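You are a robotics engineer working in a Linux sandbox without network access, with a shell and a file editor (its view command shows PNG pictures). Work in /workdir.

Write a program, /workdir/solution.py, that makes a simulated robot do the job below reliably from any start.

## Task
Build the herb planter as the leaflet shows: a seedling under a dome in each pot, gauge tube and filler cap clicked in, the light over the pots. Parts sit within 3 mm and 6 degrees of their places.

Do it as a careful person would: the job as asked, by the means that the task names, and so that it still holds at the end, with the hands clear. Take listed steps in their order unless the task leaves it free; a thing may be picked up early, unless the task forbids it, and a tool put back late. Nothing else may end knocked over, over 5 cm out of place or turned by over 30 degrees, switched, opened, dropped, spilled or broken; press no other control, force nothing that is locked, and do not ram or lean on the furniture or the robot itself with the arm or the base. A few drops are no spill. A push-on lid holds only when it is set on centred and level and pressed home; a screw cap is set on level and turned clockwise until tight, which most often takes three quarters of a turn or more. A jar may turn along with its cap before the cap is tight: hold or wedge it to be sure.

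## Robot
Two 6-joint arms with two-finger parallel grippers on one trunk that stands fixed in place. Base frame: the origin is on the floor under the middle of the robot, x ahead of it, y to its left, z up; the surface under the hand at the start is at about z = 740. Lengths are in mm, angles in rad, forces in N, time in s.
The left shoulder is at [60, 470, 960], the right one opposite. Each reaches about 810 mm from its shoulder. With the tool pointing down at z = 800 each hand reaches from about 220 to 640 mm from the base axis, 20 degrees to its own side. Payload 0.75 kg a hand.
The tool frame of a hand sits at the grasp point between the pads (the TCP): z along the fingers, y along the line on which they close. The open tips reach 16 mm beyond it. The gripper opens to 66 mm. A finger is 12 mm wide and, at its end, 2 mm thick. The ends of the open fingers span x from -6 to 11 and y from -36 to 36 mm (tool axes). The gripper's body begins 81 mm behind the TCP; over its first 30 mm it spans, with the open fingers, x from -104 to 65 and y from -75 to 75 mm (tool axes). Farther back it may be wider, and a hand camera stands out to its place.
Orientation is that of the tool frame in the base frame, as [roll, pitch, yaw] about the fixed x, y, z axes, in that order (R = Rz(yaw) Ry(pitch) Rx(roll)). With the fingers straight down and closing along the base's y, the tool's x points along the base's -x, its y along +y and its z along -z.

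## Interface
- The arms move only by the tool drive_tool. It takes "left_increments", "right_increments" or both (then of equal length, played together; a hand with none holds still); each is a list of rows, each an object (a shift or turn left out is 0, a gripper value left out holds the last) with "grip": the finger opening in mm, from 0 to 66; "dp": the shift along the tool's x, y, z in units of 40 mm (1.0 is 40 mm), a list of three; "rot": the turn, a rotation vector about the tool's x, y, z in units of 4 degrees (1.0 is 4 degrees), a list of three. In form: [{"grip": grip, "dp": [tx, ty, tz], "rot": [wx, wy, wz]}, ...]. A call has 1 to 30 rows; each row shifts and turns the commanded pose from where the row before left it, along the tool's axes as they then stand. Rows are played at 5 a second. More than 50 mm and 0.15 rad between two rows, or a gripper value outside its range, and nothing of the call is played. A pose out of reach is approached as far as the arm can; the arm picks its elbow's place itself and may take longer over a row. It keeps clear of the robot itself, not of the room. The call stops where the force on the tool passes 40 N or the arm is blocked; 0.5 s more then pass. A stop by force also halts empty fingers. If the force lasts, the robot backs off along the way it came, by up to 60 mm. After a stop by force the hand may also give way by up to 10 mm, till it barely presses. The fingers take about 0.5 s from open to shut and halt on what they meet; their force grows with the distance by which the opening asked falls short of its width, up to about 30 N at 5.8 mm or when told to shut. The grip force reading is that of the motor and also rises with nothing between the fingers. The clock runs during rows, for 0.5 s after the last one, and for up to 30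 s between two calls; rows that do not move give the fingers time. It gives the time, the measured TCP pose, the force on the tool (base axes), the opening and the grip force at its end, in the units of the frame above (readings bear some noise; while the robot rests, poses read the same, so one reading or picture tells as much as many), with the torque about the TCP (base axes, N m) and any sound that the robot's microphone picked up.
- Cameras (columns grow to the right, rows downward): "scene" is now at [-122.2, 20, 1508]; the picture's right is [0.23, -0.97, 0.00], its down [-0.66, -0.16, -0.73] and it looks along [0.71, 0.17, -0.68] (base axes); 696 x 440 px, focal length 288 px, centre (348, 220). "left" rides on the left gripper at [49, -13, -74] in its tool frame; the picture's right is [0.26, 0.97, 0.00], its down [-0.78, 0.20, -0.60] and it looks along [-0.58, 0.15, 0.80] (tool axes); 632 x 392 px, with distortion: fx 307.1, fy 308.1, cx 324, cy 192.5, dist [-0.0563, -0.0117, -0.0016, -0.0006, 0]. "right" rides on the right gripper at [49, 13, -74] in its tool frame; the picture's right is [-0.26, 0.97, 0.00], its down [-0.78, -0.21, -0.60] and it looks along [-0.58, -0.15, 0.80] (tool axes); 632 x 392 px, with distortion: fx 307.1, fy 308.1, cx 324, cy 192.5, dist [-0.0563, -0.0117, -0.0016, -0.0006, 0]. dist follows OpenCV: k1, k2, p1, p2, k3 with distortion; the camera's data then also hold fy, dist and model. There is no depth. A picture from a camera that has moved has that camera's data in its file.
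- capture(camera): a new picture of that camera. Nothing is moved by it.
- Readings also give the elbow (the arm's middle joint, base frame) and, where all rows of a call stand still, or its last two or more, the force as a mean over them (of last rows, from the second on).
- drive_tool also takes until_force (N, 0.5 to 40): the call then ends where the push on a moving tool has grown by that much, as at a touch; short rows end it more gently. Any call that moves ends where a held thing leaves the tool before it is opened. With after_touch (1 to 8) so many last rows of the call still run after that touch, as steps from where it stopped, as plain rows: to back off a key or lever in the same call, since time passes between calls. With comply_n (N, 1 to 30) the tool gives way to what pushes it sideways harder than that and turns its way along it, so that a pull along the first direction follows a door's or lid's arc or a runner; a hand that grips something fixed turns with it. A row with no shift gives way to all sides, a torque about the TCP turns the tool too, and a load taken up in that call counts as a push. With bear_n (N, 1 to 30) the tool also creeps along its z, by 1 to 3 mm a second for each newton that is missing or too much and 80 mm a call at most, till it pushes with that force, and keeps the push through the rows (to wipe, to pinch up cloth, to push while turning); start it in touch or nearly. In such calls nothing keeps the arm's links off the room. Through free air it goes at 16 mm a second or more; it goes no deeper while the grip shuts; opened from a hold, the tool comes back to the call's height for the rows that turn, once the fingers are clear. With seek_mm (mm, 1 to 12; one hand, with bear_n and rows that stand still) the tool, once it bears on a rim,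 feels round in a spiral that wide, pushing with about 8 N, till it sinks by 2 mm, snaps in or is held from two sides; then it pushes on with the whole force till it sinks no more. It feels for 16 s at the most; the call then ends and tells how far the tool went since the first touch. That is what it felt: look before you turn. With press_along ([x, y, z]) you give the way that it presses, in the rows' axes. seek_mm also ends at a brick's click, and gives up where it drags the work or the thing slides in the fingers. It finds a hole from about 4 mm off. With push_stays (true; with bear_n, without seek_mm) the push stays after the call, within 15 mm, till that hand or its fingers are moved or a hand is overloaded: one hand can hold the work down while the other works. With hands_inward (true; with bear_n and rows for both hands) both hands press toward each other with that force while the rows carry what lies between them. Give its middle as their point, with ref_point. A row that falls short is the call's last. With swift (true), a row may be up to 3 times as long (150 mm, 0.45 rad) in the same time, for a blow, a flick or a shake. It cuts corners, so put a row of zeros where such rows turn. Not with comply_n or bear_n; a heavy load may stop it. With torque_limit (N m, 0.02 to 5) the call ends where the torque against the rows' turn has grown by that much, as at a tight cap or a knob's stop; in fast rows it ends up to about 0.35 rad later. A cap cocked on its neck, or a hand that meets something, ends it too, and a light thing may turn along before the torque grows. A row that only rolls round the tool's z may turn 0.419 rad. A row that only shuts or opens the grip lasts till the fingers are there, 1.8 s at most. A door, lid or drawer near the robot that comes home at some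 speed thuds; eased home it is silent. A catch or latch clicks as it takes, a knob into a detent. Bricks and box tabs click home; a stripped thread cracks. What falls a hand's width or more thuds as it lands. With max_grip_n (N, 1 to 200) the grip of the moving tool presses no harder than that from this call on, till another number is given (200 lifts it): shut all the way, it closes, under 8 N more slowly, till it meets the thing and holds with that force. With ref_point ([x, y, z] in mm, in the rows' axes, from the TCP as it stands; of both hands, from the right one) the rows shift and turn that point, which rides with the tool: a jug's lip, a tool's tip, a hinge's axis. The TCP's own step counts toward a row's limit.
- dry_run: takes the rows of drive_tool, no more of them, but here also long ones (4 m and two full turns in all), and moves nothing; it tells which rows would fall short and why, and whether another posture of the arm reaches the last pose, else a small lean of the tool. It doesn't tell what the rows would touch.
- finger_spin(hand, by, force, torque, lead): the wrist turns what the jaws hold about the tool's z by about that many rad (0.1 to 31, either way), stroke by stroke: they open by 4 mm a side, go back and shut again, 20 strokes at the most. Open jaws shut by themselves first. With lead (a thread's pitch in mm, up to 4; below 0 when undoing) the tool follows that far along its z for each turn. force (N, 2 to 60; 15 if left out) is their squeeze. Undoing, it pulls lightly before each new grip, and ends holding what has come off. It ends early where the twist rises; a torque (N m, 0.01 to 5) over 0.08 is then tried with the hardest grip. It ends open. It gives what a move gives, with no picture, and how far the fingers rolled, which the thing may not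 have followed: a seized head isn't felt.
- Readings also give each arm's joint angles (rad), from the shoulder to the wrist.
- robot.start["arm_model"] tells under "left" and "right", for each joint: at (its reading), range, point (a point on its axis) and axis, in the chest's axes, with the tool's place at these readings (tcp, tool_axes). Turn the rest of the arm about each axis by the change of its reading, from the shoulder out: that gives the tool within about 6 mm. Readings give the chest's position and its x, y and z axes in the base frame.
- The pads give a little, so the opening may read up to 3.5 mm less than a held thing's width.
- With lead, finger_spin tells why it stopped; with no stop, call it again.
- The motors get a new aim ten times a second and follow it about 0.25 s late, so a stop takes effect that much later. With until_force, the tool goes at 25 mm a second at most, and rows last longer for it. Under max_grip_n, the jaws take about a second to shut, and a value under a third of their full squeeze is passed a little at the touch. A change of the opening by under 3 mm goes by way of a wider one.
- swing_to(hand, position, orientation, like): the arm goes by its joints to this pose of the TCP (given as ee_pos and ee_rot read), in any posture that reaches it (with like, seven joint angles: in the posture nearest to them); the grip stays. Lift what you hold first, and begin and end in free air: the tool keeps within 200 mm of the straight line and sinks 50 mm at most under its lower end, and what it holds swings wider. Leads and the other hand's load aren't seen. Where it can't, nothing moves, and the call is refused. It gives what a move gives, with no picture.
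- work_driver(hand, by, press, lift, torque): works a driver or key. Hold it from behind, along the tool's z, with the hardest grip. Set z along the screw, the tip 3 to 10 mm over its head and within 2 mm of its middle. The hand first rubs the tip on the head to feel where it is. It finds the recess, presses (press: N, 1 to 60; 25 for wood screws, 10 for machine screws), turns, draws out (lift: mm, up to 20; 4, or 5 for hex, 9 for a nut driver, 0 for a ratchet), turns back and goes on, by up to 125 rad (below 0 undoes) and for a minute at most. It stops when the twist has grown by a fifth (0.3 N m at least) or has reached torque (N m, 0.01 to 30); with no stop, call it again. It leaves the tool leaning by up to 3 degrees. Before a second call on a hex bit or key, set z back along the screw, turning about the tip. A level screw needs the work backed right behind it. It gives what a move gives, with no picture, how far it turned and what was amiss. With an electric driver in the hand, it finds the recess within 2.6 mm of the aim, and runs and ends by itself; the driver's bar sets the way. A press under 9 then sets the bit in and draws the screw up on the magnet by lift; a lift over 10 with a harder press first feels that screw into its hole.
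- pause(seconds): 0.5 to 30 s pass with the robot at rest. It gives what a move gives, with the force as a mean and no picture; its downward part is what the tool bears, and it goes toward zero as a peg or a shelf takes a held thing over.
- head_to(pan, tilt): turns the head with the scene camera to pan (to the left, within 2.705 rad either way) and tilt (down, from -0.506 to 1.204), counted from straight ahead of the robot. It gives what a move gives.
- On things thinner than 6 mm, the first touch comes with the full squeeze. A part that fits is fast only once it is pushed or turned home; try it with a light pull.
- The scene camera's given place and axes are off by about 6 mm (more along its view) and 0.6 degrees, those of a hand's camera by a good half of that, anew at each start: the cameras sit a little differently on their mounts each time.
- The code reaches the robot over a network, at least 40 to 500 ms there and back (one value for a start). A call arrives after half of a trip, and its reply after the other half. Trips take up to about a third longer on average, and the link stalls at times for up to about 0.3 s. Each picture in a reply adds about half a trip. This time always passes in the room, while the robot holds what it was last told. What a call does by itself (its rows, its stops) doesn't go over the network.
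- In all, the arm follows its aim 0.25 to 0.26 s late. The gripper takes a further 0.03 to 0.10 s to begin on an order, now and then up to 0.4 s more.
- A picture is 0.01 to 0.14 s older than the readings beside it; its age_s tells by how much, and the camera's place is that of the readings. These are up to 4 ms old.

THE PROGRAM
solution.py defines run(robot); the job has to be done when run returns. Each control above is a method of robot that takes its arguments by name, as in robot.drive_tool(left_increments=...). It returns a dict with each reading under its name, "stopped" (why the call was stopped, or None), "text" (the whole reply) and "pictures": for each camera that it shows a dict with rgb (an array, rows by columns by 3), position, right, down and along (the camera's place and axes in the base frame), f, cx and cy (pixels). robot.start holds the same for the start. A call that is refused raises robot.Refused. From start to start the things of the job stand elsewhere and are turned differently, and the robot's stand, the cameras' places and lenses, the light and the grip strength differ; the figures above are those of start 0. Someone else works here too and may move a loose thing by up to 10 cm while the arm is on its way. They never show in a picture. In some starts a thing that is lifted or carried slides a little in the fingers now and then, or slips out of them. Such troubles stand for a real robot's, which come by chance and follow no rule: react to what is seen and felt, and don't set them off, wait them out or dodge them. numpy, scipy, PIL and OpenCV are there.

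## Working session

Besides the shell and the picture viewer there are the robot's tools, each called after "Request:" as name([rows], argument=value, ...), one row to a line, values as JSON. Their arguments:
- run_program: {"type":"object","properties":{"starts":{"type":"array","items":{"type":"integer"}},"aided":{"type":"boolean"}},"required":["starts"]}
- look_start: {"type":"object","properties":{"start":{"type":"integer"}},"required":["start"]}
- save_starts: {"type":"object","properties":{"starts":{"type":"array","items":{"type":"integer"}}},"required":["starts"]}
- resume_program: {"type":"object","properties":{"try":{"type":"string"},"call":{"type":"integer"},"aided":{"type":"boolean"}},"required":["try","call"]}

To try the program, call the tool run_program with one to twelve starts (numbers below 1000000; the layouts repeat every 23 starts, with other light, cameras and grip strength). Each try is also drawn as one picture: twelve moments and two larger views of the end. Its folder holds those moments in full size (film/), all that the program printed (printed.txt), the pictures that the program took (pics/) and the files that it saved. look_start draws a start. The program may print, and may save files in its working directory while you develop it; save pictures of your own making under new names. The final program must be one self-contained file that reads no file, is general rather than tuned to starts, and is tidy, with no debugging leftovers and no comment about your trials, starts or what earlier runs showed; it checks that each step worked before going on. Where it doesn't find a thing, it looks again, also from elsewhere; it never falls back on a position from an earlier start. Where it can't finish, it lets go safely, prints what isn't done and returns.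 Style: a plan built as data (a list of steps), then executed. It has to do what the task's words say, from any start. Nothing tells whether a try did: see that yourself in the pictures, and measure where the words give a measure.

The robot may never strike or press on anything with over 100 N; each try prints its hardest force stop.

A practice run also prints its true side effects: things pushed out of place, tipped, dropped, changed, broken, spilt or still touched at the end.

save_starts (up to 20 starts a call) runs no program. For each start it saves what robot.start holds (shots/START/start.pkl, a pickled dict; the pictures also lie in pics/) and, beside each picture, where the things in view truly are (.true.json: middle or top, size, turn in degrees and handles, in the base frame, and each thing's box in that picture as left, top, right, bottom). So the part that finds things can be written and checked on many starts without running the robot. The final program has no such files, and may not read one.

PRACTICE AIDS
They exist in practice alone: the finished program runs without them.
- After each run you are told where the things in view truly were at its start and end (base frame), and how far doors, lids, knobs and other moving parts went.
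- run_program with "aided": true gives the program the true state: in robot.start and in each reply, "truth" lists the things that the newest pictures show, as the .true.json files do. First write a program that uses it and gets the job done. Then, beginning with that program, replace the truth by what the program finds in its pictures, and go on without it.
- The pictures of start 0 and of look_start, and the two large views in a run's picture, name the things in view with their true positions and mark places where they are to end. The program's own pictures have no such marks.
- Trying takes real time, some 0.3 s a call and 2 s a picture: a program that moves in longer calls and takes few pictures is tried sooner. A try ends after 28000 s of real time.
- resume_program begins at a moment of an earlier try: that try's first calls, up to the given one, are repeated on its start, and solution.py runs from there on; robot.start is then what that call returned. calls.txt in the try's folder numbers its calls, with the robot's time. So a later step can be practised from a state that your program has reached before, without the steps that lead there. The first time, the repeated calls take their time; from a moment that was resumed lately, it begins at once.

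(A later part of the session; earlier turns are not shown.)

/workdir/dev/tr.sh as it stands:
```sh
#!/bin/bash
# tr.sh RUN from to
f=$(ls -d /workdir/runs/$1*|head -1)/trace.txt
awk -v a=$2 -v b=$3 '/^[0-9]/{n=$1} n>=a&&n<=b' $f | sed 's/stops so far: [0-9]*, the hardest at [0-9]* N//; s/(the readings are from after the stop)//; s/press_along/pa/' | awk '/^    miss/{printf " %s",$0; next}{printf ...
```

```bash
cd /workdir/dev; ./tr.sh 031_start6 208 221 170; ./tr.sh 031_start3 243 247 170; ./tr.sh 031_start2 232 272 150 | grep -v "refit deck"
```

```text
208 502s r 8 [373.4 -93. 879.5] F [ 1.1 1.4 -4.4] gap 14.8 22.2 
209 503s r 0 {'position': [373.4, -93.0, 894.5], 'orientation': [-3.13, -0.01, -2.56]} [370.1 -96.8 882.1] F [-2.9 -3.7 -1.7] gap 14.8 22.1 
210 506s r 8 [383.2 -89.4 884.7] F [-0.4 -0.8 1.3] gap 14.8 22.0 miss [4.8 3.4 8.8] [ 1. -0.8 -0. ]
211 capture right
 load gauge tube step [-0. 2.3 -0. ] [-2.1 -0.1 -3.8] doubt [0.3 0.4 1. ] [0.4 0.2 0.8] rating 1.06 seen 112 vs truth 
 refit deck step [ 0. 0. -0.2] [ 0.2 -0.2 0. ] doubt [0.1 0.1 0.1] [0.1 0.1 0.2] rating 0.83 seen 248 vs truth [-1.5 -1.1 4. ]
212 509s r 9 [379.3 -90.6 881.8] F [-0.7 -0.8 15.9] gap 14.8 21.6 miss [ 5.6 5. 14.9] [ 1.4 -1.4 -0. ]
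213 511s r 6 [374.9 -96.2 862.3] F [ 0.7 -0.3 8.1] gap 14.8 22.3 miss [-0.8 -2.7 -6. ] [-0.4 0.1 -0.2]
214 513s r 7 [375. -96.3 861.5] F [4.4 2.8 7.6] gap 14.8 21.2 miss [-0.1 -1.6 -4. ] [-0.4 0.3 0.2]
215 516s r 7 [374.4 -97. 861.4] F [1.6 2.9 3.2] gap 14.8 22.0 miss [-0.9 -2. -3.3] [-0.4 0.5 -0.1]
216 518s r 7 [373.1 -96.7 862.6] F [ 0.4 -0.1 1.6] gap 14.8 21.9 miss [-1.6 -1. -1.5] [-0.3 0.3 -0.1]
217 520s r 7 [371.8 -95.4 865. ] F [0.2 0.5 1.3] gap 14.8 21.6 miss [-2.5 -0.1 -0.1] [-0.2 0.2 0.4]
218 522s r 7 [373. -94.6 865.8] F [1.8 2.3 2.2] gap 14.8 21.9 miss [-0.3 0.4 -0.1] [ 0. -0. -0.2]
219 526s r 14 {'bear_n': 3.0, 'pa': [0.06, -0.0, 1.0]} [374.1 -93.4 857.3] F [1.4 0. 6.4] gap 14.8 22.1 
 touched [-0.5 1.5 2.5]
220 528s r 8 [373.9 -94.3 857.3] F [ 4.1 3.5 11.9] gap 14.8 21.5 
 pressed 10 [-0.9 0.4 2.5]
221 530s r 7 [373.1 -95.5 857.4] F [ 1. -0.8 16. ] gap 14.8 21.9 
 pressed 16 [-2. -1.1 2.7]

243 621s r 23 [481.3 -40.3 907.1] F [0. 1. 2.] gap 15.2 20.9 
244 capture right
 load gauge tube step [ 0.3 2.3 -0.1] [-0.2 -0.1 0. ] doubt [0.7 0.4 0.9] [0.2 0.2 0.4] rating 1.10 seen 149 vs truth 
 refit deck step [ 0. 0. -0.5] [0. 0.8 0. ] doubt [0.1 0.1 0.2] [0.2 0.3 0.3] rating 0.99 seen 176 vs truth [ 1.6 -2.4 4. ]
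245 625s r 8 [539.6 -37.2 898.5] F [-0.7 -0.6 1.5] gap 15.2 21.1 
246 627s r 7 [543.9 -38. 897.7] F [1.6 1.7 3.2] gap 15.2 20.8 miss [ 2. -2.2 -0.6] [ 0. -0.1 0.1]
247 capture right
 load gauge tube step [ 0.4 2.4 -0.1] [-0.4 -0.1 0.4] doubt [0.7 0.5 0.9] [0.3 0.2 0.5] rating 1.09 seen 149 vs truth 
 refit deck step [0. 0. 0.] [0. 0. 0.] doubt [0.1 0.1 0.3] [0.5 0.6 0.7] rating 0.69 seen 23 vs truth [ 1.6 -2.4 4. ]

232 capture right
 load gauge tube step [-0. -5.6 0.1] [-1.8 -0.5 -3.1] doubt [0.4 0.4 1. ] [0.4 0.2 0.6] rating 1.06 seen 122 vs truth 
233 549s r 8 [ 321.5 -102.3 882. ] F [ 0.2 0.6 -4.3] gap 14.9 23.6 
234 550s r 0 {'position': [321.5, -102.3, 897.0], 'orientation': [-3.14, 0.27, -2.34]} [ 318.1 -107.2 882.6] F [-1.3 -1.2 -3. ] gap 14.9 23.9 
235 552s r 9 [330. -95. 890.] F [0.7 1. 2. ] gap 14.9 24.1 miss [ 4. 4.7 12.4] [ 1.5 -0.7 -0.2]
236 capture right
 load gauge tube step [-0.1 -5.3 0.1] [-1.7 -0.5 -3.4] doubt [0.4 0.4 1. ] [0.4 0.2 0.5] rating 1.15 seen 122 vs truth 
237 555s r 10 [331. -93.8 884.2] F [-2.5 -5.1 18. ] gap 14.9 23.9 miss [ 6.4 6.7 15.5] [ 1.7 -1.7 -0. ]
238 557s r 6 [329.9 -94.6 876.4] F [ 3.5 3.3 20.5] gap 15.2 24.4 miss [3.8 4.7 6.1] [ 1.1 -0.8 0.3]
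239 559s r 7 [326.5 -99.7 865.8] F [ 2.9 1.9 16.5] gap 14.9 23.8 miss [-1.2 -3.1 -5.2] [-0.8 0.4 -0.4]
240 561s r 7 [ 326.1 -100.1 865.7] F [ 3.7 4.1 15.2] gap 14.9 23.8 miss [-0.5 -0.4 -1.9] [ 0.1 0.4 -0. ]
241 563s r 7 [ 324.5 -100. 864.9] F [ 3.9 4.1 12.8] gap 14.9 23.6 miss [-1.2 -0.9 -2.3] [-0.4 -0.2 0.2]
242 565s r 7 [ 324.3 -100.9 864.1] F [ 2. 1.2 10.8] gap 14.9 24.5 miss [-1.6 -1.7 -3.1] [-0.4 0.5 -0.4]
243 567s r 7 [ 324.2 -100.9 863.4] F [3.9 5.1 8.2] gap 14.9 24.0 miss [-1. -0.9 -3. ] [-0.2 0.2 0.4]
244 570s r 14 {'bear_n': 3.0, 'pa': [0.19, -0.01, 0.98]} [ 323.6 -101.5 863. ] F [3. 3.4 5.4] gap 14.9 24.3 
 touched [-2.7 -2.9 6.4]
245 572s r 8 [ 320. -106.3 858.8] F [4.3 3.6 6.6] gap 14.9 24.3 
 pressed 10 [-7.2 -9. 2.3]
246 575s r 8 [ 320.1 -106.3 858.4] F [ 5.1 5.8 19.6] gap 14.9 24.1 
 pressed 16 [-7.1 -8.8 1.9]
247 577s r 7 [ 319.8 -106. 858.3] F [ 4.4 4.5 26.7] gap 14.9 23.9 
 pressed 22 [-7.4 -8.5 1.8]
248 579s r 7 [ 317.4 -108.8 856.6] F [ 1.3 0.6 27. ] gap 15.2 24.0 
 pressed 27 [-10.3 -11.8 0.1]
249 582s r 12 [ 318.3 -107.3 856.4] F [-4.1 -3.8 9.4] gap 14.9 24.2 
 rested [ -8.9 -10. -0.1]
250 capture right
 load gauge tube step [-2.6 -8.5 0.1] [-0.3 -0. -5.4] doubt [0.3 0.5 2. ] [0.5 0.2 0.7] rating 0.95 seen 107 vs truth 
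251 585s r 9 [ 320.2 -105.2 877.7] F [ 0. -0.2 -4.3] gap 14.9 23.6 
252 586s r 0 {'position': [320.2, -105.2, 892.7], 'orientation': [3.14, 0.17, -2.34]} [ 317.1 -110. 878.7] F [-1.5 -1.9 -2.8] gap 14.9 24.5 
253 588s r 9 [329. -95.8 885.4] F [2.1 1.5 2.5] gap 14.9 23.6 miss [ 3.6 4.2 11.3] [ 1.2 -0.9 0.3]
254 capture right
 load gauge tube step [ 0.9 -6.7 -0. ] [-5.1 -0.2 -4.8] doubt [0.4 0.5 1. ] [0.5 0.3 0.7] rating 1.01 seen 112 vs truth 
255 590s r 6 [327. -99.1 878.4] F [-0.8 -1.7 14.9] gap 14.9 24.0 miss [ 5.1 5. 11.7] [ 1.2 -1.3 -0.3]
256 592s r 6 [ 319.9 -106.1 857.5] F [0.9 0.7 2.7] gap 14.9 23.9 miss [ -4.8 -4.6 -10.5] [-1.2 1.4 0.2]
257 594s r 8 [ 321.6 -104.8 864.6] F [0.5 0.5 3.2] gap 14.9 24.3 miss [ 0.1 -0.7 0.6] [-0.2 -0.2 0.2]
258 596s r 7 [ 322.1 -104.5 865.2] F [-0.1 -1. 1.8] gap 14.9 24.5 miss [-0.6 -0.8 -0.7] [-0.1 0.2 -0.3]
259 598s r 7 [ 322.8 -103.9 865.5] F [ 0.1 -0.7 2.8] gap 14.9 24.5 miss [ 0.3 -0.1 -0.5] [-0.1 0.1 0.2]
260 600s r 7 [ 322.3 -102.9 865.8] F [-1.3 -2. 1.1] gap 14.9 24.3 miss [-0.5 0.6 -0.5] [ 0.1 -0.1 -0.2]
261 602s r 7 [ 322.2 -104. 866.8] F [-0.7 -0.2 2. ] gap 14.9 23.7 miss [-0.7 -1.2 0.5] [-0.1 0.3 -0.1]
262 606s r 14 {'bear_n': 3.0, 'pa': [0.18, -0.04, 0.98]} [ 323.7 -102.7 853.1] F [0.5 1.5 3. ] gap 14.9 24.1 
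 touched [ 1.7 0.4 -1.6]
263 608s r 8 [ 322.1 -104.7 850.8] F [4.6 4. 2.3] gap 14.9 23.8 
 pressed 10 [-0.3 -2. -4. ]
264 610s r 8 [ 321.7 -104.8 850.1] F [ 3.5 4.9 11.2] gap 14.9 24.3 heard: snap
 pressed 16 [-0.7 -2.2 -4.7]
265 612s r 8 [ 321.8 -104.6 850.3] F [0.2 0.6 0.1] gap 14.9 23.6 
 rested [-0.6 -2. -4.5]
266 614s r 3 [ 321.6 -104.5 850.2] F [0.1 0.5 0.4] gap 25.1 0.1 
267 616s r 11 [ 323.2 -101.9 890. ] F [ 0.2 0.6 -4. ] gap 25.1 0.0 
268 617s r 0 {'position': [323.2, -101.9, 905.0], 'orientation': [3.11, 0.18, -2.37]} [ 320.1 -106.2 891. ] F [-1.1 -2.5 -2.3] gap 25.1 0.0 
269 620s r 8 [327.7 -96.1 918.1] F [-0.6 1.1 2.5] gap 25.1 0.0 
270 capture right
 fit_seated gauge tube step [ 1.2 -6.9 -0. ] [-0.9 -0.6 -0.8] doubt [0.4 0.3 2. ] [0.3 0.3 1.7] rating 1.19 seen 116 vs truth 
 verdict gauge tube rating 1.19 False
271 624s r 15 [ 270.2 -61.8 1008.3] F [4.1 8.2 1.7] gap 66.0 0.1 
272 capture right
```

```bash
cd /workdir/dev; wc -l src/*.py; cat src/00_head.py src/10_geometry.py src/70_arm.py
```

```text
    27 src/00_head.py
    80 src/10_geometry.py
   147 src/20_shapes.py
    53 src/25_parts.py
    82 src/30_kinematics.py
   339 src/40_vision.py
   194 src/50_search.py
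   216 src/60_world.py
   167 src/70_arm.py
    18 src/75_plan.py
   293 src/80_planning.py
   362 src/90_build.py
  1978 total
"""Builds the herb planter of the leaflet with two arms.

The robot surveys the table, calibrates its arms on what it sees, and then works through PLAN.
Every part is a small solid model that is fitted to the edges in the hand cameras' pictures: before
it is gripped, while it is held, and after it is set down. Lengths are in mm and angles in rad.
"""
import contextlib
import copy
import functools
import itertools
import math
from collections import namedtuple

import cv2
import numpy as np
from scipy import ndimage
from scipy.spatial.transform import Rotation

cv2.setNumThreads(1)

DEG = math.pi / 180
TABLE = 740.0
UP = np.array([0.0, 0.0, 1.0])


class Trouble(Exception):
    """Something did not go as planned, so the step has to be taken up anew."""
# ---------------------------------------------------------------- geometry

def turn(vector):
    return cv2.Rodrigues(np.asarray(vector, float))[0]


def turn_of(rotation):
    return Rotation.from_matrix(rotation[:3, :3]).as_rotvec()


def frame(position=(0, 0, 0), rotation=None):
    pose = np.eye(4)
    pose[:3, 3] = position
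    if rotation is not None:
        pose[:3, :3] = rotation
    return pose


def turned(x=0.0, y=0.0, z=0.0):
    return frame(rotation=turn((x, y, z)))


def upright(x, y, z, yaw=0.0):
    return frame((x, y, z), turn((0, 0, yaw)))


def raised(pose, height):
    return frame((0, 0, height)) @ pose


def invert(pose):
    return frame(-pose[:3, 3] @ pose[:3, :3], pose[:3, :3].T)


def carry(pose, points):
    return np.asarray(points) @ pose[:3, :3].T + pose[:3, 3]


def motion(step):
    """The pose for a small step: a rotation vector and a shift."""
    return frame(step[3:6], turn(step[:3]))


def motions(steps):
    poses = np.tile(np.eye(4), (len(steps), 1, 1))
    poses[:, :3, :3] = Rotation.from_rotvec(steps[:, :3]).as_matrix()
    poses[:, :3, 3] = steps[:, 3:6]
    return poses


def step_of(pose):
    return np.r_[turn_of(pose), pose[:3, 3]]


def adjoint(pose):
    """Takes a small step from the pose's axes to the base axes."""
    rotation, result = pose[:3, :3], np.zeros((6, 6))
    result[:3, :3] = result[3:, 3:] = rotation
    result[3:, :3] = np.cross(pose[:3, 3], rotation.T).T
    return result


def yaw_of(pose):
    return math.atan2(pose[1, 0], pose[0, 0])


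def tilt_of(pose):
    return math.acos(np.clip(pose[2, 2], -1, 1))


def wrapped(angle, period=2 * math.pi):
    return (angle + period / 2) % period - period / 2


def length(vector):
    return float(np.linalg.norm(vector))


def lattice(*axes):
    return np.stack(np.meshgrid(*axes, indexing="ij"), -1).reshape(-1, len(axes)).astype(float)
# ---------------------------------------------------------------- an arm

OPEN = 66.0
SPAN = 590.0
STIFFNESS = 1000 * np.array([43, 265, 227, 10.4, 37, 10.4])
FRICTION = 3.5
PLAY = np.array([8, 32, 14, 11, 13, 11]) / 1000


def wrist_of(poses):
    return poses[..., :3, 3] - HAND * poses[..., :3, 2]


def between(start, end, share):
    return start @ motion(share * step_of(invert(start) @ end))


class Arm:
    """One arm. Its poses are true ones; the readings and the command follow from the calibration.

    load is the thing in its fingers, hold that thing's pose in the tool's axes, and width the gap on it.
    """

    def __init__(self, robot, side):
        self.robot, self.side, self.width, self.clicked = robot, side, 0.0, False
        self.load = self.hold = self.gripped = self.route = self.view = None
        self.take(robot.start)
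        self.command = self.reading
        self.calibration = Calibration(side, invert(self.reading) @ View(robot.start["pictures"][side]).given)

    def take(self, reply):
        attitude = Rotation.from_euler("xyz", reply[f"{self.side}_ee_rot"]).as_matrix()
        self.reading = frame(reply[f"{self.side}_ee_pos"], attitude)
        self.gap = reply[f"{self.side}_finger_gap"]
        if self.load:
            self.load.pose = self.pose @ self.hold

    @property
    def pose(self):
        return self.calibration.true_pose(self.reading)

    @property
    def emptied(self):
        return bool(self.load) and self.gap < self.width / 2

    def miss(self, pose):
        """How far the foot of the load, or else the TCP, is from where it would be at a true pose of the tool."""
        return ((self.pose - pose) @ (self.hold if self.load else np.eye(4)))[:3, 3]

    def look(self):
        self.view = View(self.robot.capture(camera=self.side)["pictures"][self.side], self.calibration, self.gap)
        return self.view

    def drive(self, commands, grip=None, rest=1, **options):
        """Plays one row for each commanded pose, and then some that stand still."""
        rows, last = [], self.command
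        for command in list(commands) + [commands[-1] if len(commands) else last] * rest:
            step, last = step_of(invert(last) @ command), command
            rows.append({"dp": (step[3:] / 40).tolist(), "rot": (step[:3] / (4 * DEG)).tolist()})
        if grip is not None:
            rows[0]["grip"] = float(np.clip(grip, 0, OPEN))
        reply = self.robot.drive_tool(**{f"{self.side}_increments": rows}, **options)
        self.take(reply)
        self.command = self.reading if reply["stopped"] or "out of reach" in reply["text"] else last
        self.clicked |= "snap" in reply["text"]
        if self.emptied:
            raise Trouble(f"the {self.load.shape.name} slipped out")
        if reply["stopped"]:
            raise Trouble(f"the {self.side} hand stopped: {reply['stopped']}")

    def ease(self, command, pace, **options):
        """Takes the command straight to a pose close by, in rows of about pace mm."""
        step = step_of(invert(self.command) @ command)
        count = int(np.clip(max(length(step[3:]), 200 * length(step[:3])) / pace + 2, 2, 26))
        self.drive([self.command @ motion(step * (k + 1) / count) for k in range(count)], **options)

    def aim_for(self, pose):
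        """The joint angles to command for a true pose close by, if each joint goes on lagging as it does now."""
        command, reading, wanted = inverse(self.side, np.array([self.command, self.reading, self.calibration.reading_for(pose)]))
        return command + wrapped(wanted - reading)

    def nudge(self, pose, height):
        """Goes to a height over a true pose close by. Every joint arrives as in a descent, with its play taken up."""
        start, aim = inverse(self.side, self.command), self.aim_for(raised(pose, height))
        falling = np.subtract(*inverse(self.side, np.array([raised(pose, -1), pose])))
        back = aim - PLAY * np.where(falling > -1e-4, 1, -1)
        count = 2 + int(min(np.abs(wrapped(back - start)).max() / 0.025, 20))
        joints = [*np.linspace(start, start + wrapped(back - start), count + 1)[1:], *(back + share * (aim - back) for share in (0.5, 0.8, 1))]
        self.drive([forward(self.side, own)[0] for own in joints])

    def settle(self, pose, height, tolerance):
        """Nudges the tool till it hangs straight over a true pose."""
        miss = 0 * UP
        for gain in (1.0, 0.9, 0.7, 0.6, 0.5, 0.6, 0.5):
            self.nudge(frame((1 - gain) * miss) @ pose, height)
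            miss = self.miss(pose) - height * UP
            if length(miss * (1, 1, 0.3)) < tolerance:
                break

    def within_reach(self, pose):
        out = wrist_of(pose) - SHOULDER[self.side]
        return frame(-out * max(0, 1 - SPAN / length(out))) @ pose

    def way(self, poses):
        """Poses close together along a way through the given ones, which goes by the joints in between."""
        joints = [inverse(self.side, pose) for pose in poses]
        result = []
        for start, end, first, last in zip(poses, poses[1:], joints, joints[1:]):
            count = 2 + int(max(np.abs(last - first).max() / 0.04, length(end[:3, 3] - start[:3, 3]) / 12))
            for share in np.arange(1, count + 1) / count:
                if np.abs(last - first)[[0, 3, 5]].max() < 0.3:
                    result.append(between(start, end, share))
                else:
                    pose = forward(self.side, first + share * (last - first))[0]
                    result.append(self.within_reach(raised(pose, start[2, 3] + share * (end - start)[2, 3] - pose[2, 3])))
        return result

    def follow(self, poses, grip=None, pace=None):
        """Goes through the true poses, easing in and out; pace is the longest row in mm."""
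        pace = pace or (30 if self.load else 42)
        commands = [self.command] + self.way([self.command] + [self.calibration.reading_for(pose) for pose in poses])
        steps = np.array([step_of(invert(a) @ b) for a, b in zip(commands, commands[1:])])
        marks = np.r_[0, np.cumsum(np.maximum(np.linalg.norm(steps[:, 3:], axis=1), 320 * np.linalg.norm(steps[:, :3], axis=1)))] / pace
        calls = 1 + int(marks[-1] / 25)
        count = 3 + int(marks[-1] / calls + 0.999)
        speeds = np.minimum(np.minimum(np.arange(1, count + 1), np.arange(count, 0, -1)), 3.0)
        for call in range(calls):
            places = np.interp((call + np.cumsum(speeds) / speeds.sum()) * marks[-1] / calls, marks, np.arange(len(marks)))
            indices = np.minimum(places.astype(int), len(steps) - 1)
            self.drive([commands[i] @ motion((place - i) * steps[i]) for i, place in zip(indices, places)], grip)

    def bent(self, force):
        """The change of the command by which the soft joints push the tool straight down with a force."""
        joints = inverse(self.side, self.reading)
        pose, axes = forward(self.side, joints)
        torques = axes.T @ np.r_[np.cross(pose[:3, 3], UP), UP] * -force
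        return forward(self.side, joints + torques / STIFFNESS)[0] @ invert(pose)

    def rise(self, height):
        """Goes straight up after a descent, first taking up the joints' friction."""
        start = self.bent(-2 * FRICTION) @ self.command
        shares = np.linspace(0, 1, 3 + int(height / 7))[1:]
        self.drive([between(self.command, start, 0.5), start] + [self.within_reach(raised(start, share * height)) for share in shares])

    def touch(self, depth, force=3.0, **options):
        """Creeps down till the load bears on something, and gives the command at which it just rests there."""
        start, height = self.command, self.reading[2, 3]
        down = (forward(self.side, self.aim_for(raised(self.pose, -depth)))[0] - start)[:3, 3] / depth
        for _ in range(3):
            before = self.reading[2, 3]
            rows = min(30, 7 + int((depth - height + before) / 1.8))
            self.drive([], rest=rows, bear_n=force, press_along=(down @ start[:3, :3]).tolist(), **options)
            if rows < 30 or before - self.reading[2, 3] < 30:
                break
        rest = frame(down * (height - self.reading[2, 3])) @ start
        self.command = raised(rest, -force - 2)
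        return rest

    def grip(self, gap, **options):
        self.drive([], gap, rest=3, **options)

    def reset(self):
        """Gives the arm an absolute aim in free air, so that its command is known again."""
        aim = self.within_reach(raised(self.reading, 15))
        orientation = Rotation.from_matrix(aim[:3, :3]).as_euler("xyz").tolist()
        self.take(self.robot.swing_to(hand=self.side, position=aim[:3, 3].tolist(), orientation=orientation))
        self.command = aim
```

```bash
cd /workdir/dev; cat src/75_plan.py src/80_planning.py
```

```text
# ---------------------------------------------------------------- the plan

# A step sets one part on the part of an earlier step; seat is its pose in that part's frame. The other lengths are
# heights over the seat: at clear it is free of everything, at entry it meets a narrow rim, and where there is no such
# rim it is let go at drop and centres itself. A part that clicks is pressed till the click is heard.
Step = namedtuple("Step", "name shape on seat clear entry drop clicks", defaults=(0, 0, False))

PLAN = [
    Step("deck", DECK, "trough", upright(0, 0, 52), clear=11, entry=8),
    Step("float", FLOAT, "deck", upright(*GAUGE, -47), clear=68, entry=67),
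    Step("filler cap", CAP, "deck", upright(*FILLER, 12.1), clear=9, entry=8, clicks=True),
    Step("gauge tube", TUBE, "deck", upright(*GAUGE, 12.5), clear=30, entry=7.6, clicks=True),
    *(Step(f"pot {n}", POT, "deck", upright(*at, -29), clear=44, drop=5) for n, at in enumerate(HOLES, 1)),
    *(Step(f"seedling {n}", SEEDLING, f"pot {n}", upright(0, 0, 3), clear=51, drop=10) for n in range(1, 5)),
    *(Step(f"dome {n}", DOME, f"pot {n}", upright(0, 0, 45), clear=30, entry=8) for n in range(1, 5)),
    Step("post", POST, "deck", upright(*SOCKET, PLATE), clear=25, entry=24.5),
    Step("lamp", LAMP, "post", upright(0, 0, 107), clear=24, entry=23),
]
# ---------------------------------------------------------------- choosing grasps and ways

TIP, PAD = 15.0, 2.0
STAND = np.array([195.0, 845.0])


def hand_points(gap):
    """Points over a hand in the tool's axes, and how much room each of them needs."""
    sections = np.array([(-76, -21, 21, 6, 30), (-52, -26, 29, 6, 30), (-36, -18, 20, 4, 25), (-20, -12, 16, 2, 17),
                         (0, -6, 12, 0, 8), (TIP, -5, 10, 0, 2)])
    parts = []
    for z in (TIP, 10, 4, -3, -11, -20, -28, -36, -44, -52, -64, -76):
        x0, x1, y0, y1 = (np.interp(z, sections[:, 0], column) for column in sections[:, 1:].T)
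        parts += [lattice(np.linspace(x0, x1, 4), sign * (gap / 2 + np.array([y0, y1])), [z]) for sign in (1, -1)]
    boxes = (((-22, 22, 4), (-78, 78, 11), (-103, -77, 2)), ((38, 70, 3), (-30, 30, 4), (-102, -72, 2)),
             ((-112, -40, 5), (-24, 24, 4), (-141, -94, 3)), ((-35, 35, 3), (-35, 35, 3), (-235, -125, 4)))
    points = np.vstack(parts + [lattice(*(np.linspace(*axis) for axis in box)) for box in boxes])
    return points, np.interp(points[:, 2], (-70, -10, TIP), (6, 2, 0))


def room_for(points, things, floor=TABLE):
    """How far each point is from the table, from the robot's own stand and from the nearest of the things."""
    flat = points.reshape(-1, 3)
    room = np.minimum(flat[:, 2] - floor, (flat[:, ::2] - STAND).max(1))
    low, high = flat.min(0), flat.max(0)
    for thing in things:
        if length(thing.middle - np.clip(thing.middle, low, high)) < thing.shape.radius + 30:
            local = carry(invert(thing.pose), flat)
            near = np.flatnonzero(((local > thing.shape.low - 30) & (local < thing.shape.high + 30)).all(1))
            room[near] = np.minimum(room[near], thing.shape.distance(local[near]))
    return room.reshape(points.shape[:-1])


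def placed(poses, points):
    return points @ poses[:, :3, :3].transpose(0, 2, 1) + poses[:, None, :3, 3]


def excess(values, limit, unit):
    return (np.maximum(values - limit, 0) / unit) ** 2


def strain(arm, poses):
    """How awkward each tool pose is for the arm; infinite beyond its limits."""
    span = np.linalg.norm(wrist_of(poses) - SHOULDER[arm.side], axis=-1)
    joints = inverse(arm.side, poses) - arm.calibration.values[:6]
    lean, roll, bend = joints[..., 1], np.abs(joints[..., [3, 5]]).max(-1), joints[..., 4]
    cost = excess(span, 545, 35) + excess(lean, 1.1, 0.08) + excess(-bend, -0.6, 0.25) + excess(roll, 0.5, 2.5) + excess(-span, -260, 40)
    return np.where((span < SPAN) & (span > 170) & (lean < 1.21) & (bend > 0.17) & (bend < 2.05) & (roll < 2.95), cost, np.inf)


def crowding(poses, gap, things, rises=(0,)):
    """How tight it is for the hand at each pose and straight above it; infinite where it would touch."""
    points, needs = hand_points(gap)
    points = placed(poses, points)
    room = np.min([(room_for(points + rise * UP, things) - needs).min(1) for rise in rises], 0)
    return np.where(room > 0, excess(-room, -6, 4), np.inf)


class Grip(namedtuple("Grip", "at width headings", defaults=((0,),))):
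    """Where the pads take a part, how thick it is there, and which ways the hand may head in its frame."""

    def grasp(self, heading, tilt, bite):
        return tool_pose(self.at, heading * DEG, tilt * DEG) @ frame((-PAD, 0, bite - TIP))


GRIPS = {
    TROUGH: [Grip((0, side * 62.5, 44), 3, (0, 180)) for side in (1, -1)],
    DECK: [Grip((*SOCKET, 29), 25.4, (0, 180))],
    POT: [Grip((0, 0, 49.5), 49.4)],
    SEEDLING: [Grip((0, 0, 52), 32.4)],
    DOME: [Grip((0, 0, 24), 42.8)],
    TUBE: [Grip((0, 0, 45), 17)],
    CAP: [Grip((0, 0, 14.5), 34.4)],
    FLOAT: [Grip((0, 0, 81), 5.5)],
    POST: [Grip((0, 0, 95), 16)],
    LAMP: [Grip((0, 0, 14), 25.6, (-90, 90)), Grip((0, 0, 23), 25.6, (0, 180))],
}
TILTS = (-45, -20, -10, 0, 8, 16, 24, 32, 39, 45, 50, 53, 56, 59)
Route = namedtuple("Route", "cost thing arm grip grasp start end final", defaults=(False,))


def turns_of(shape, free=False):
    """The turns about its own axis that leave a part as it is; with free, any turns."""
    step = 15 * DEG if free or shape.round else shape.period
    return np.array([turned(z=angle) for angle in np.arange(0, 2 * math.pi - 1e-6, step)])


def best_turns(arm, poses, grasps, gap, things, rise):
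    """For each grasp, which of a part's like poses suits the arm best, and at what cost."""
    tools = poses[None] @ grasps[:, None]
    costs = np.maximum(strain(arm, tools), strain(arm, raised(tools, rise)))
    costs[np.abs(tools[..., 2, 1]) > 0.2] = np.inf
    possible = np.isfinite(costs)
    if possible.any():
        costs[possible] += crowding(tools[possible], gap, things, (0, 14, 32))
    return costs.min(1), poses[costs.argmin(1)]


def find_route(arms, others, thing, ends, rise=40.0):
    """The arm and grasp that best take a thing from where it is to one of the end poses, among the other things."""
    starts, routes = thing.pose @ turns_of(thing.shape), []
    for arm, grip in itertools.product(arms, GRIPS[thing.shape]):
        choices = lattice(grip.headings, TILTS, [7.0] if tilt_of(thing.pose) < 0.5 else [7.0, 2.0])
        grasps = np.array([grip.grasp(*choice) for choice in choices])
        costs, picks = best_turns(arm, starts, grasps, min(grip.width + 14, OPEN), others, 40.0)
        costs += np.where(choices[:, 1] > 0, choices[:, 1] / 22, np.minimum(choices[:, 1] / -10, 3)) ** 2 + 2 * (choices[:, 2] < 7)
        able = np.isfinite(costs)
        if able.any():
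            placing, places = best_turns(arm, ends, grasps[able], grip.width + 8, others, rise)
            routes += [Route(cost, thing, arm, grip, *rest) for cost, *rest in zip(costs[able] + placing, grasps[able], picks[able], places)]
    return cheapest(routes)


def cheapest(routes):
    return min((route for route in routes if route and route.cost < np.inf), key=lambda route: route.cost, default=None)


def find_outlook(arm, world, points, like, distances=(150, 190, 240), skip=()):
    """A tool pose, turned much like a given one, from which the hand's camera has a clear view of the points."""
    middle, heading = points.mean(0), math.atan2(-like[0, 1], like[1, 1])
    mount = arm.calibration.mount
    choices = lattice(np.arange(-180, 180, 20), (-10, 5, 20, 35), distances)
    poses = np.array([tool_pose(middle, heading + swing * DEG, tilt * DEG) @ frame(-carry(mount, np.array([0, -0.27, 0.96]) * distance))
                      for swing, tilt, distance in choices])
    costs = strain(arm, poses) + (choices[:, 0] / 60) ** 2 + (choices[:, 1] / 25) ** 2 + (choices[:, 2] - distances[0]) / 50
    things, rated = world.without(arm.load), []
    for index in np.argsort(costs):
        if costs[index] >= min(rated, default=(np.inf,))[0]:
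            break
        cost = costs[index] + crowding(raised(poses[index, None], -15), OPEN, things)[0]
        if cost < np.inf:
            eye = (poses[index] @ mount)[:3, 3]
            hidden = [thing.hides(points, eye) for thing in things if thing not in skip and length(thing.middle - middle) < thing.shape.radius + 150]
            rated.append((cost + 12 * np.any(hidden + [np.zeros(len(points))], 0).mean(), index))
    return poses[min(rated)[1]] if rated else None


def find_way(arm, world, goal, gap, descent=24):
    """Poses that lead the hand and its load up, over the things, and down to the goal."""
    start, points = arm.pose, hand_points(gap)[0][::2]
    if arm.load:
        points = np.vstack([points, carry(arm.hold, arm.load.shape.skin)])
    near = length(goal[:3, 3] - start[:3, 3]) < 130
    floor = TABLE + max((thing.shape.high[2] for thing in world.lost), default=0)
    for height in np.arange(min(start[2, 3], goal[2, 3]), 1150, 12):
        ends = [arm.within_reach(raised(pose, max(least, height - pose[2, 3]))) for pose, least in ((start, 0), (goal, descent))]
        room = room_for(placed(np.array(ends[:1] + arm.way(ends)), points), world.without(arm.load), floor)
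        if room.min() > (16 if near else 32):
            break
    return ends + [goal]


# ---------------------------------------------------------------- choosing places

RELAY = 3.0
SMALL = (POT, SEEDLING, DOME, TUBE, CAP, FLOAT)
FOOTPRINT = Shape("footprint", [TROUGH.prisms[0]], ())


def reach_cost(side, points):
    """The cost of the lean that an arm needs to work at each point."""
    distance = np.linalg.norm(points[..., :2] - SHOULDER[side][:2], axis=-1)
    return np.where(distance < 705, excess(distance, 530, 100) + excess(-distance, -260, 40), np.inf)


def nearest_side(point):
    return min(SHOULDER, key=lambda side: length(point - SHOULDER[side]))


def glide(start, end, count=9):
    """Poses from one on the table to another, shifted and turned evenly."""
    turning = wrapped(yaw_of(end) - yaw_of(start))
    return np.array([upright(*(start + share * (end - start))[:3, 3], yaw_of(start) + share * turning) for share in np.linspace(0, 1, count)])


def find_spots(world, thing, sides, kept=()):
    """Free spots where a part can stand within reach of the given arms, best first."""
    spots, size = world.spots(15, 45), thing.shape.high[:2].max()
    solid = [Thing(FOOTPRINT, other.pose) if other.shape is TROUGH else other for other in world.without(thing) if other.shape is not TRAY]
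    room = np.min([other.distance(spots + 10 * UP) for other in solid + list(kept)], 0) - size
    rims = np.min([np.abs(TRAY.prisms[1].distance(carry(invert(tray.pose), spots) + 1000 * UP)) for tray in world.all(TRAY)], 0, initial=np.inf)
    costs = sum(reach_cost(side, spots) for side in sides) + excess(-room, -50, 14) + np.linalg.norm(spots - thing.middle, axis=1) / 400
    costs[(room < 18) | (rims < size + 8)] = np.inf
    while costs.min() < np.inf:
        spot = spots[costs.argmin()]
        costs[np.linalg.norm(spots - spot, axis=1) < 50] = np.inf
        yield frame(spot)


def routes_aside(arms, world, thing, sides, kept=(), stances=(np.eye(4),)):
    """Routes that set a part down on free spots."""
    for spot, stance in itertools.product(itertools.islice(find_spots(world, thing, sides, kept), 7), stances):
        ends = spot @ turns_of(thing.shape, free=True) @ stance
        if stance[2, 2] < 0.5:
            ends = (ends[:, None] @ turns_of(thing.shape)).reshape(-1, 4, 4)
        route = find_route(arms, world.without(thing), thing, ends)
        if route:
            yield route


def find_rest(arm, world):
    """A pose on the table in which the arm can leave its load as it holds it, or else the one it came from."""
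    for spot in itertools.islice(find_spots(world, arm.load, [arm.side]), 7):
        ends = spot @ turns_of(arm.load.shape, free=True)
        cost, end = best_turns(arm, ends, invert(arm.hold)[None], arm.gap + 8, world.without(arm.load), 40.0)
        if cost[0] < np.inf:
            return end[0]
    return arm.route.start


def find_move(arms, world, parts, ends, rise):
    """The next move toward getting one of the parts to one of the end poses, by way of the table if that is easier."""
    best = cheapest(find_route(arms, world.without(part), part, ends, rise) for part in parts)
    best, detours = best and best._replace(final=True), []
    for part in parts if not best or best.cost > 2 * RELAY else ():
        for sides in dict.fromkeys((nearest_side(part.middle), side) for side in SHOULDER if reach_cost(side, ends[0, :3, 3]) < np.inf):
            for first in routes_aside(arms, world, part, sides):
                second = find_route(arms, world.without(part), Thing(part.shape, first.end), ends, rise)
                best = cheapest([best, second and first._replace(cost=first.cost + RELAY + second.cost)])
                detours.append(first)
    for part in parts if not best else ():
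        lying = [stance for stance in part.shape.stances if abs(stance[2, 2]) < 0.5] if part.pose[2, 2] < -0.5 else []
        detours += routes_aside(arms, world, part, [nearest_side(part.middle)], stances=lying)
    return best or cheapest(detours) or find_clearing(arms, world, parts)


def find_clearing(arms, world, parts):
    """A route that takes away what stands closest to one of the parts."""
    pairs = [(length(other.middle - part.middle), other) for part in parts for other in world.loose(*SMALL) if other not in parts]
    for distance, other in sorted(pairs, key=lambda pair: pair[0]):
        kept = [Thing(FOOTPRINT, part.pose @ turned(z=angle)) for part in parts for angle in (0, 90 * DEG)]
        route = distance < 140 and cheapest(routes_aside(arms, world, other, [nearest_side(other.middle)], kept))
        if route:
            return route
    return None


def seats_on(trough):
    seats = {"trough": trough}
    for step in PLAN:
        seats[step.name] = seats[step.on] @ step.seat
    return seats


def find_sites(world):
    """For each turn of the trough, the pose where it suits the arms best, with the cost and the parts in its way."""
    trough = world.first(TROUGH)
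    grid = lattice(np.arange(290, 600, 12), np.arange(-200, 200, 12), np.arange(0, 360, 15))
    poses = np.array([trough.pose] + [upright(x, y, TABLE, yaw * DEG) for x, y, yaw in grid])
    turning = wrapped(np.arctan2(poses[:, 1, 0], poses[:, 0, 0]) - yaw_of(trough.pose))
    costs, seats = RELAY * (np.arange(len(poses)) > 0) + turning**2, seats_on(poses)
    for step in PLAN:
        points = placed(seats[step.name], np.array([GRIPS[step.shape][0].at]))[:, 0]
        parts = np.array([thing.middle for thing in world.all(step.shape)] or [trough.middle])
        costs += np.min([reach_cost(side, points) + 1.5 * RELAY * (np.linalg.norm((parts - shoulder)[:, :2], axis=1) > 720).mean()
                         for side, shoulder in SHOULDER.items()], 0)
    small = world.all(*SMALL)
    fixed = [thing for thing in world.without(trough) if thing not in small]
    outline, sites = FOOTPRINT.prisms[0].ring(8, 8)[0][::2], {None: (costs[0], trough.pose, [])}
    least = min(15, room_for(carry(trough.pose, outline), fixed, -np.inf).min() - 1)
    for index in np.argsort(costs[1:]) + 1:
        if costs[index] >= min(site[0] for site in sites.values()) + 8:
            break
        way, yaw = glide(trough.pose, poses[index]), grid[index - 1, 2]
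        if costs[index] >= sites.get(yaw, (np.inf,))[0] or world.inland(carry(way[-1], outline)).min() < 15:
            continue
        if room_for(carry(way[-1], outline), fixed, -np.inf).min() > 15 and room_for(placed(way, outline), fixed, -np.inf).min() > least:
            in_way = [thing for thing in small
                      if FOOTPRINT.distance(placed(np.linalg.inv(way[1:]), thing.middle[None]) * (1, 1, 0) + 10 * UP).min() < thing.shape.radius * 0.6 + 14]
            if costs[index] + RELAY * len(in_way) < sites.get(yaw, (np.inf,))[0]:
                sites[yaw] = (costs[index] + RELAY * len(in_way), poses[index], in_way)
    return sorted(sites.values(), key=lambda site: site[0])


def find_siting_move(arms, world):
    """The next move toward having the trough where the arms can fill it, or None if it is there."""
    trough, rated = world.first(TROUGH), []
    for cost, pose, in_way in find_sites(world):
        others, seats = [thing for thing in world.without(trough) if thing not in in_way], seats_on(pose)
        for step in (step for step in PLAN if step.shape not in SMALL):
            for part in world.all(step.shape):
                route = find_route(arms, [], part, seats[step.name] @ turns_of(step.shape))
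                cost += route.cost if route else 20
        route = None
        if pose is not trough.pose:
            kept = [Thing(FOOTPRINT, own) for own in glide(trough.pose, pose)]
            aside = [next(routes_aside(arms, world, thing, [nearest_side(thing.middle)], kept), None) for thing in in_way]
            slide = find_route(arms, others, trough, pose[None], 10)
            if not slide or not all(aside):
                continue
            route, cost = cheapest(aside) or slide, cost + slide.cost
        rated.append((cost, route))
    return min(rated, key=lambda pair: pair[0])[1]
```

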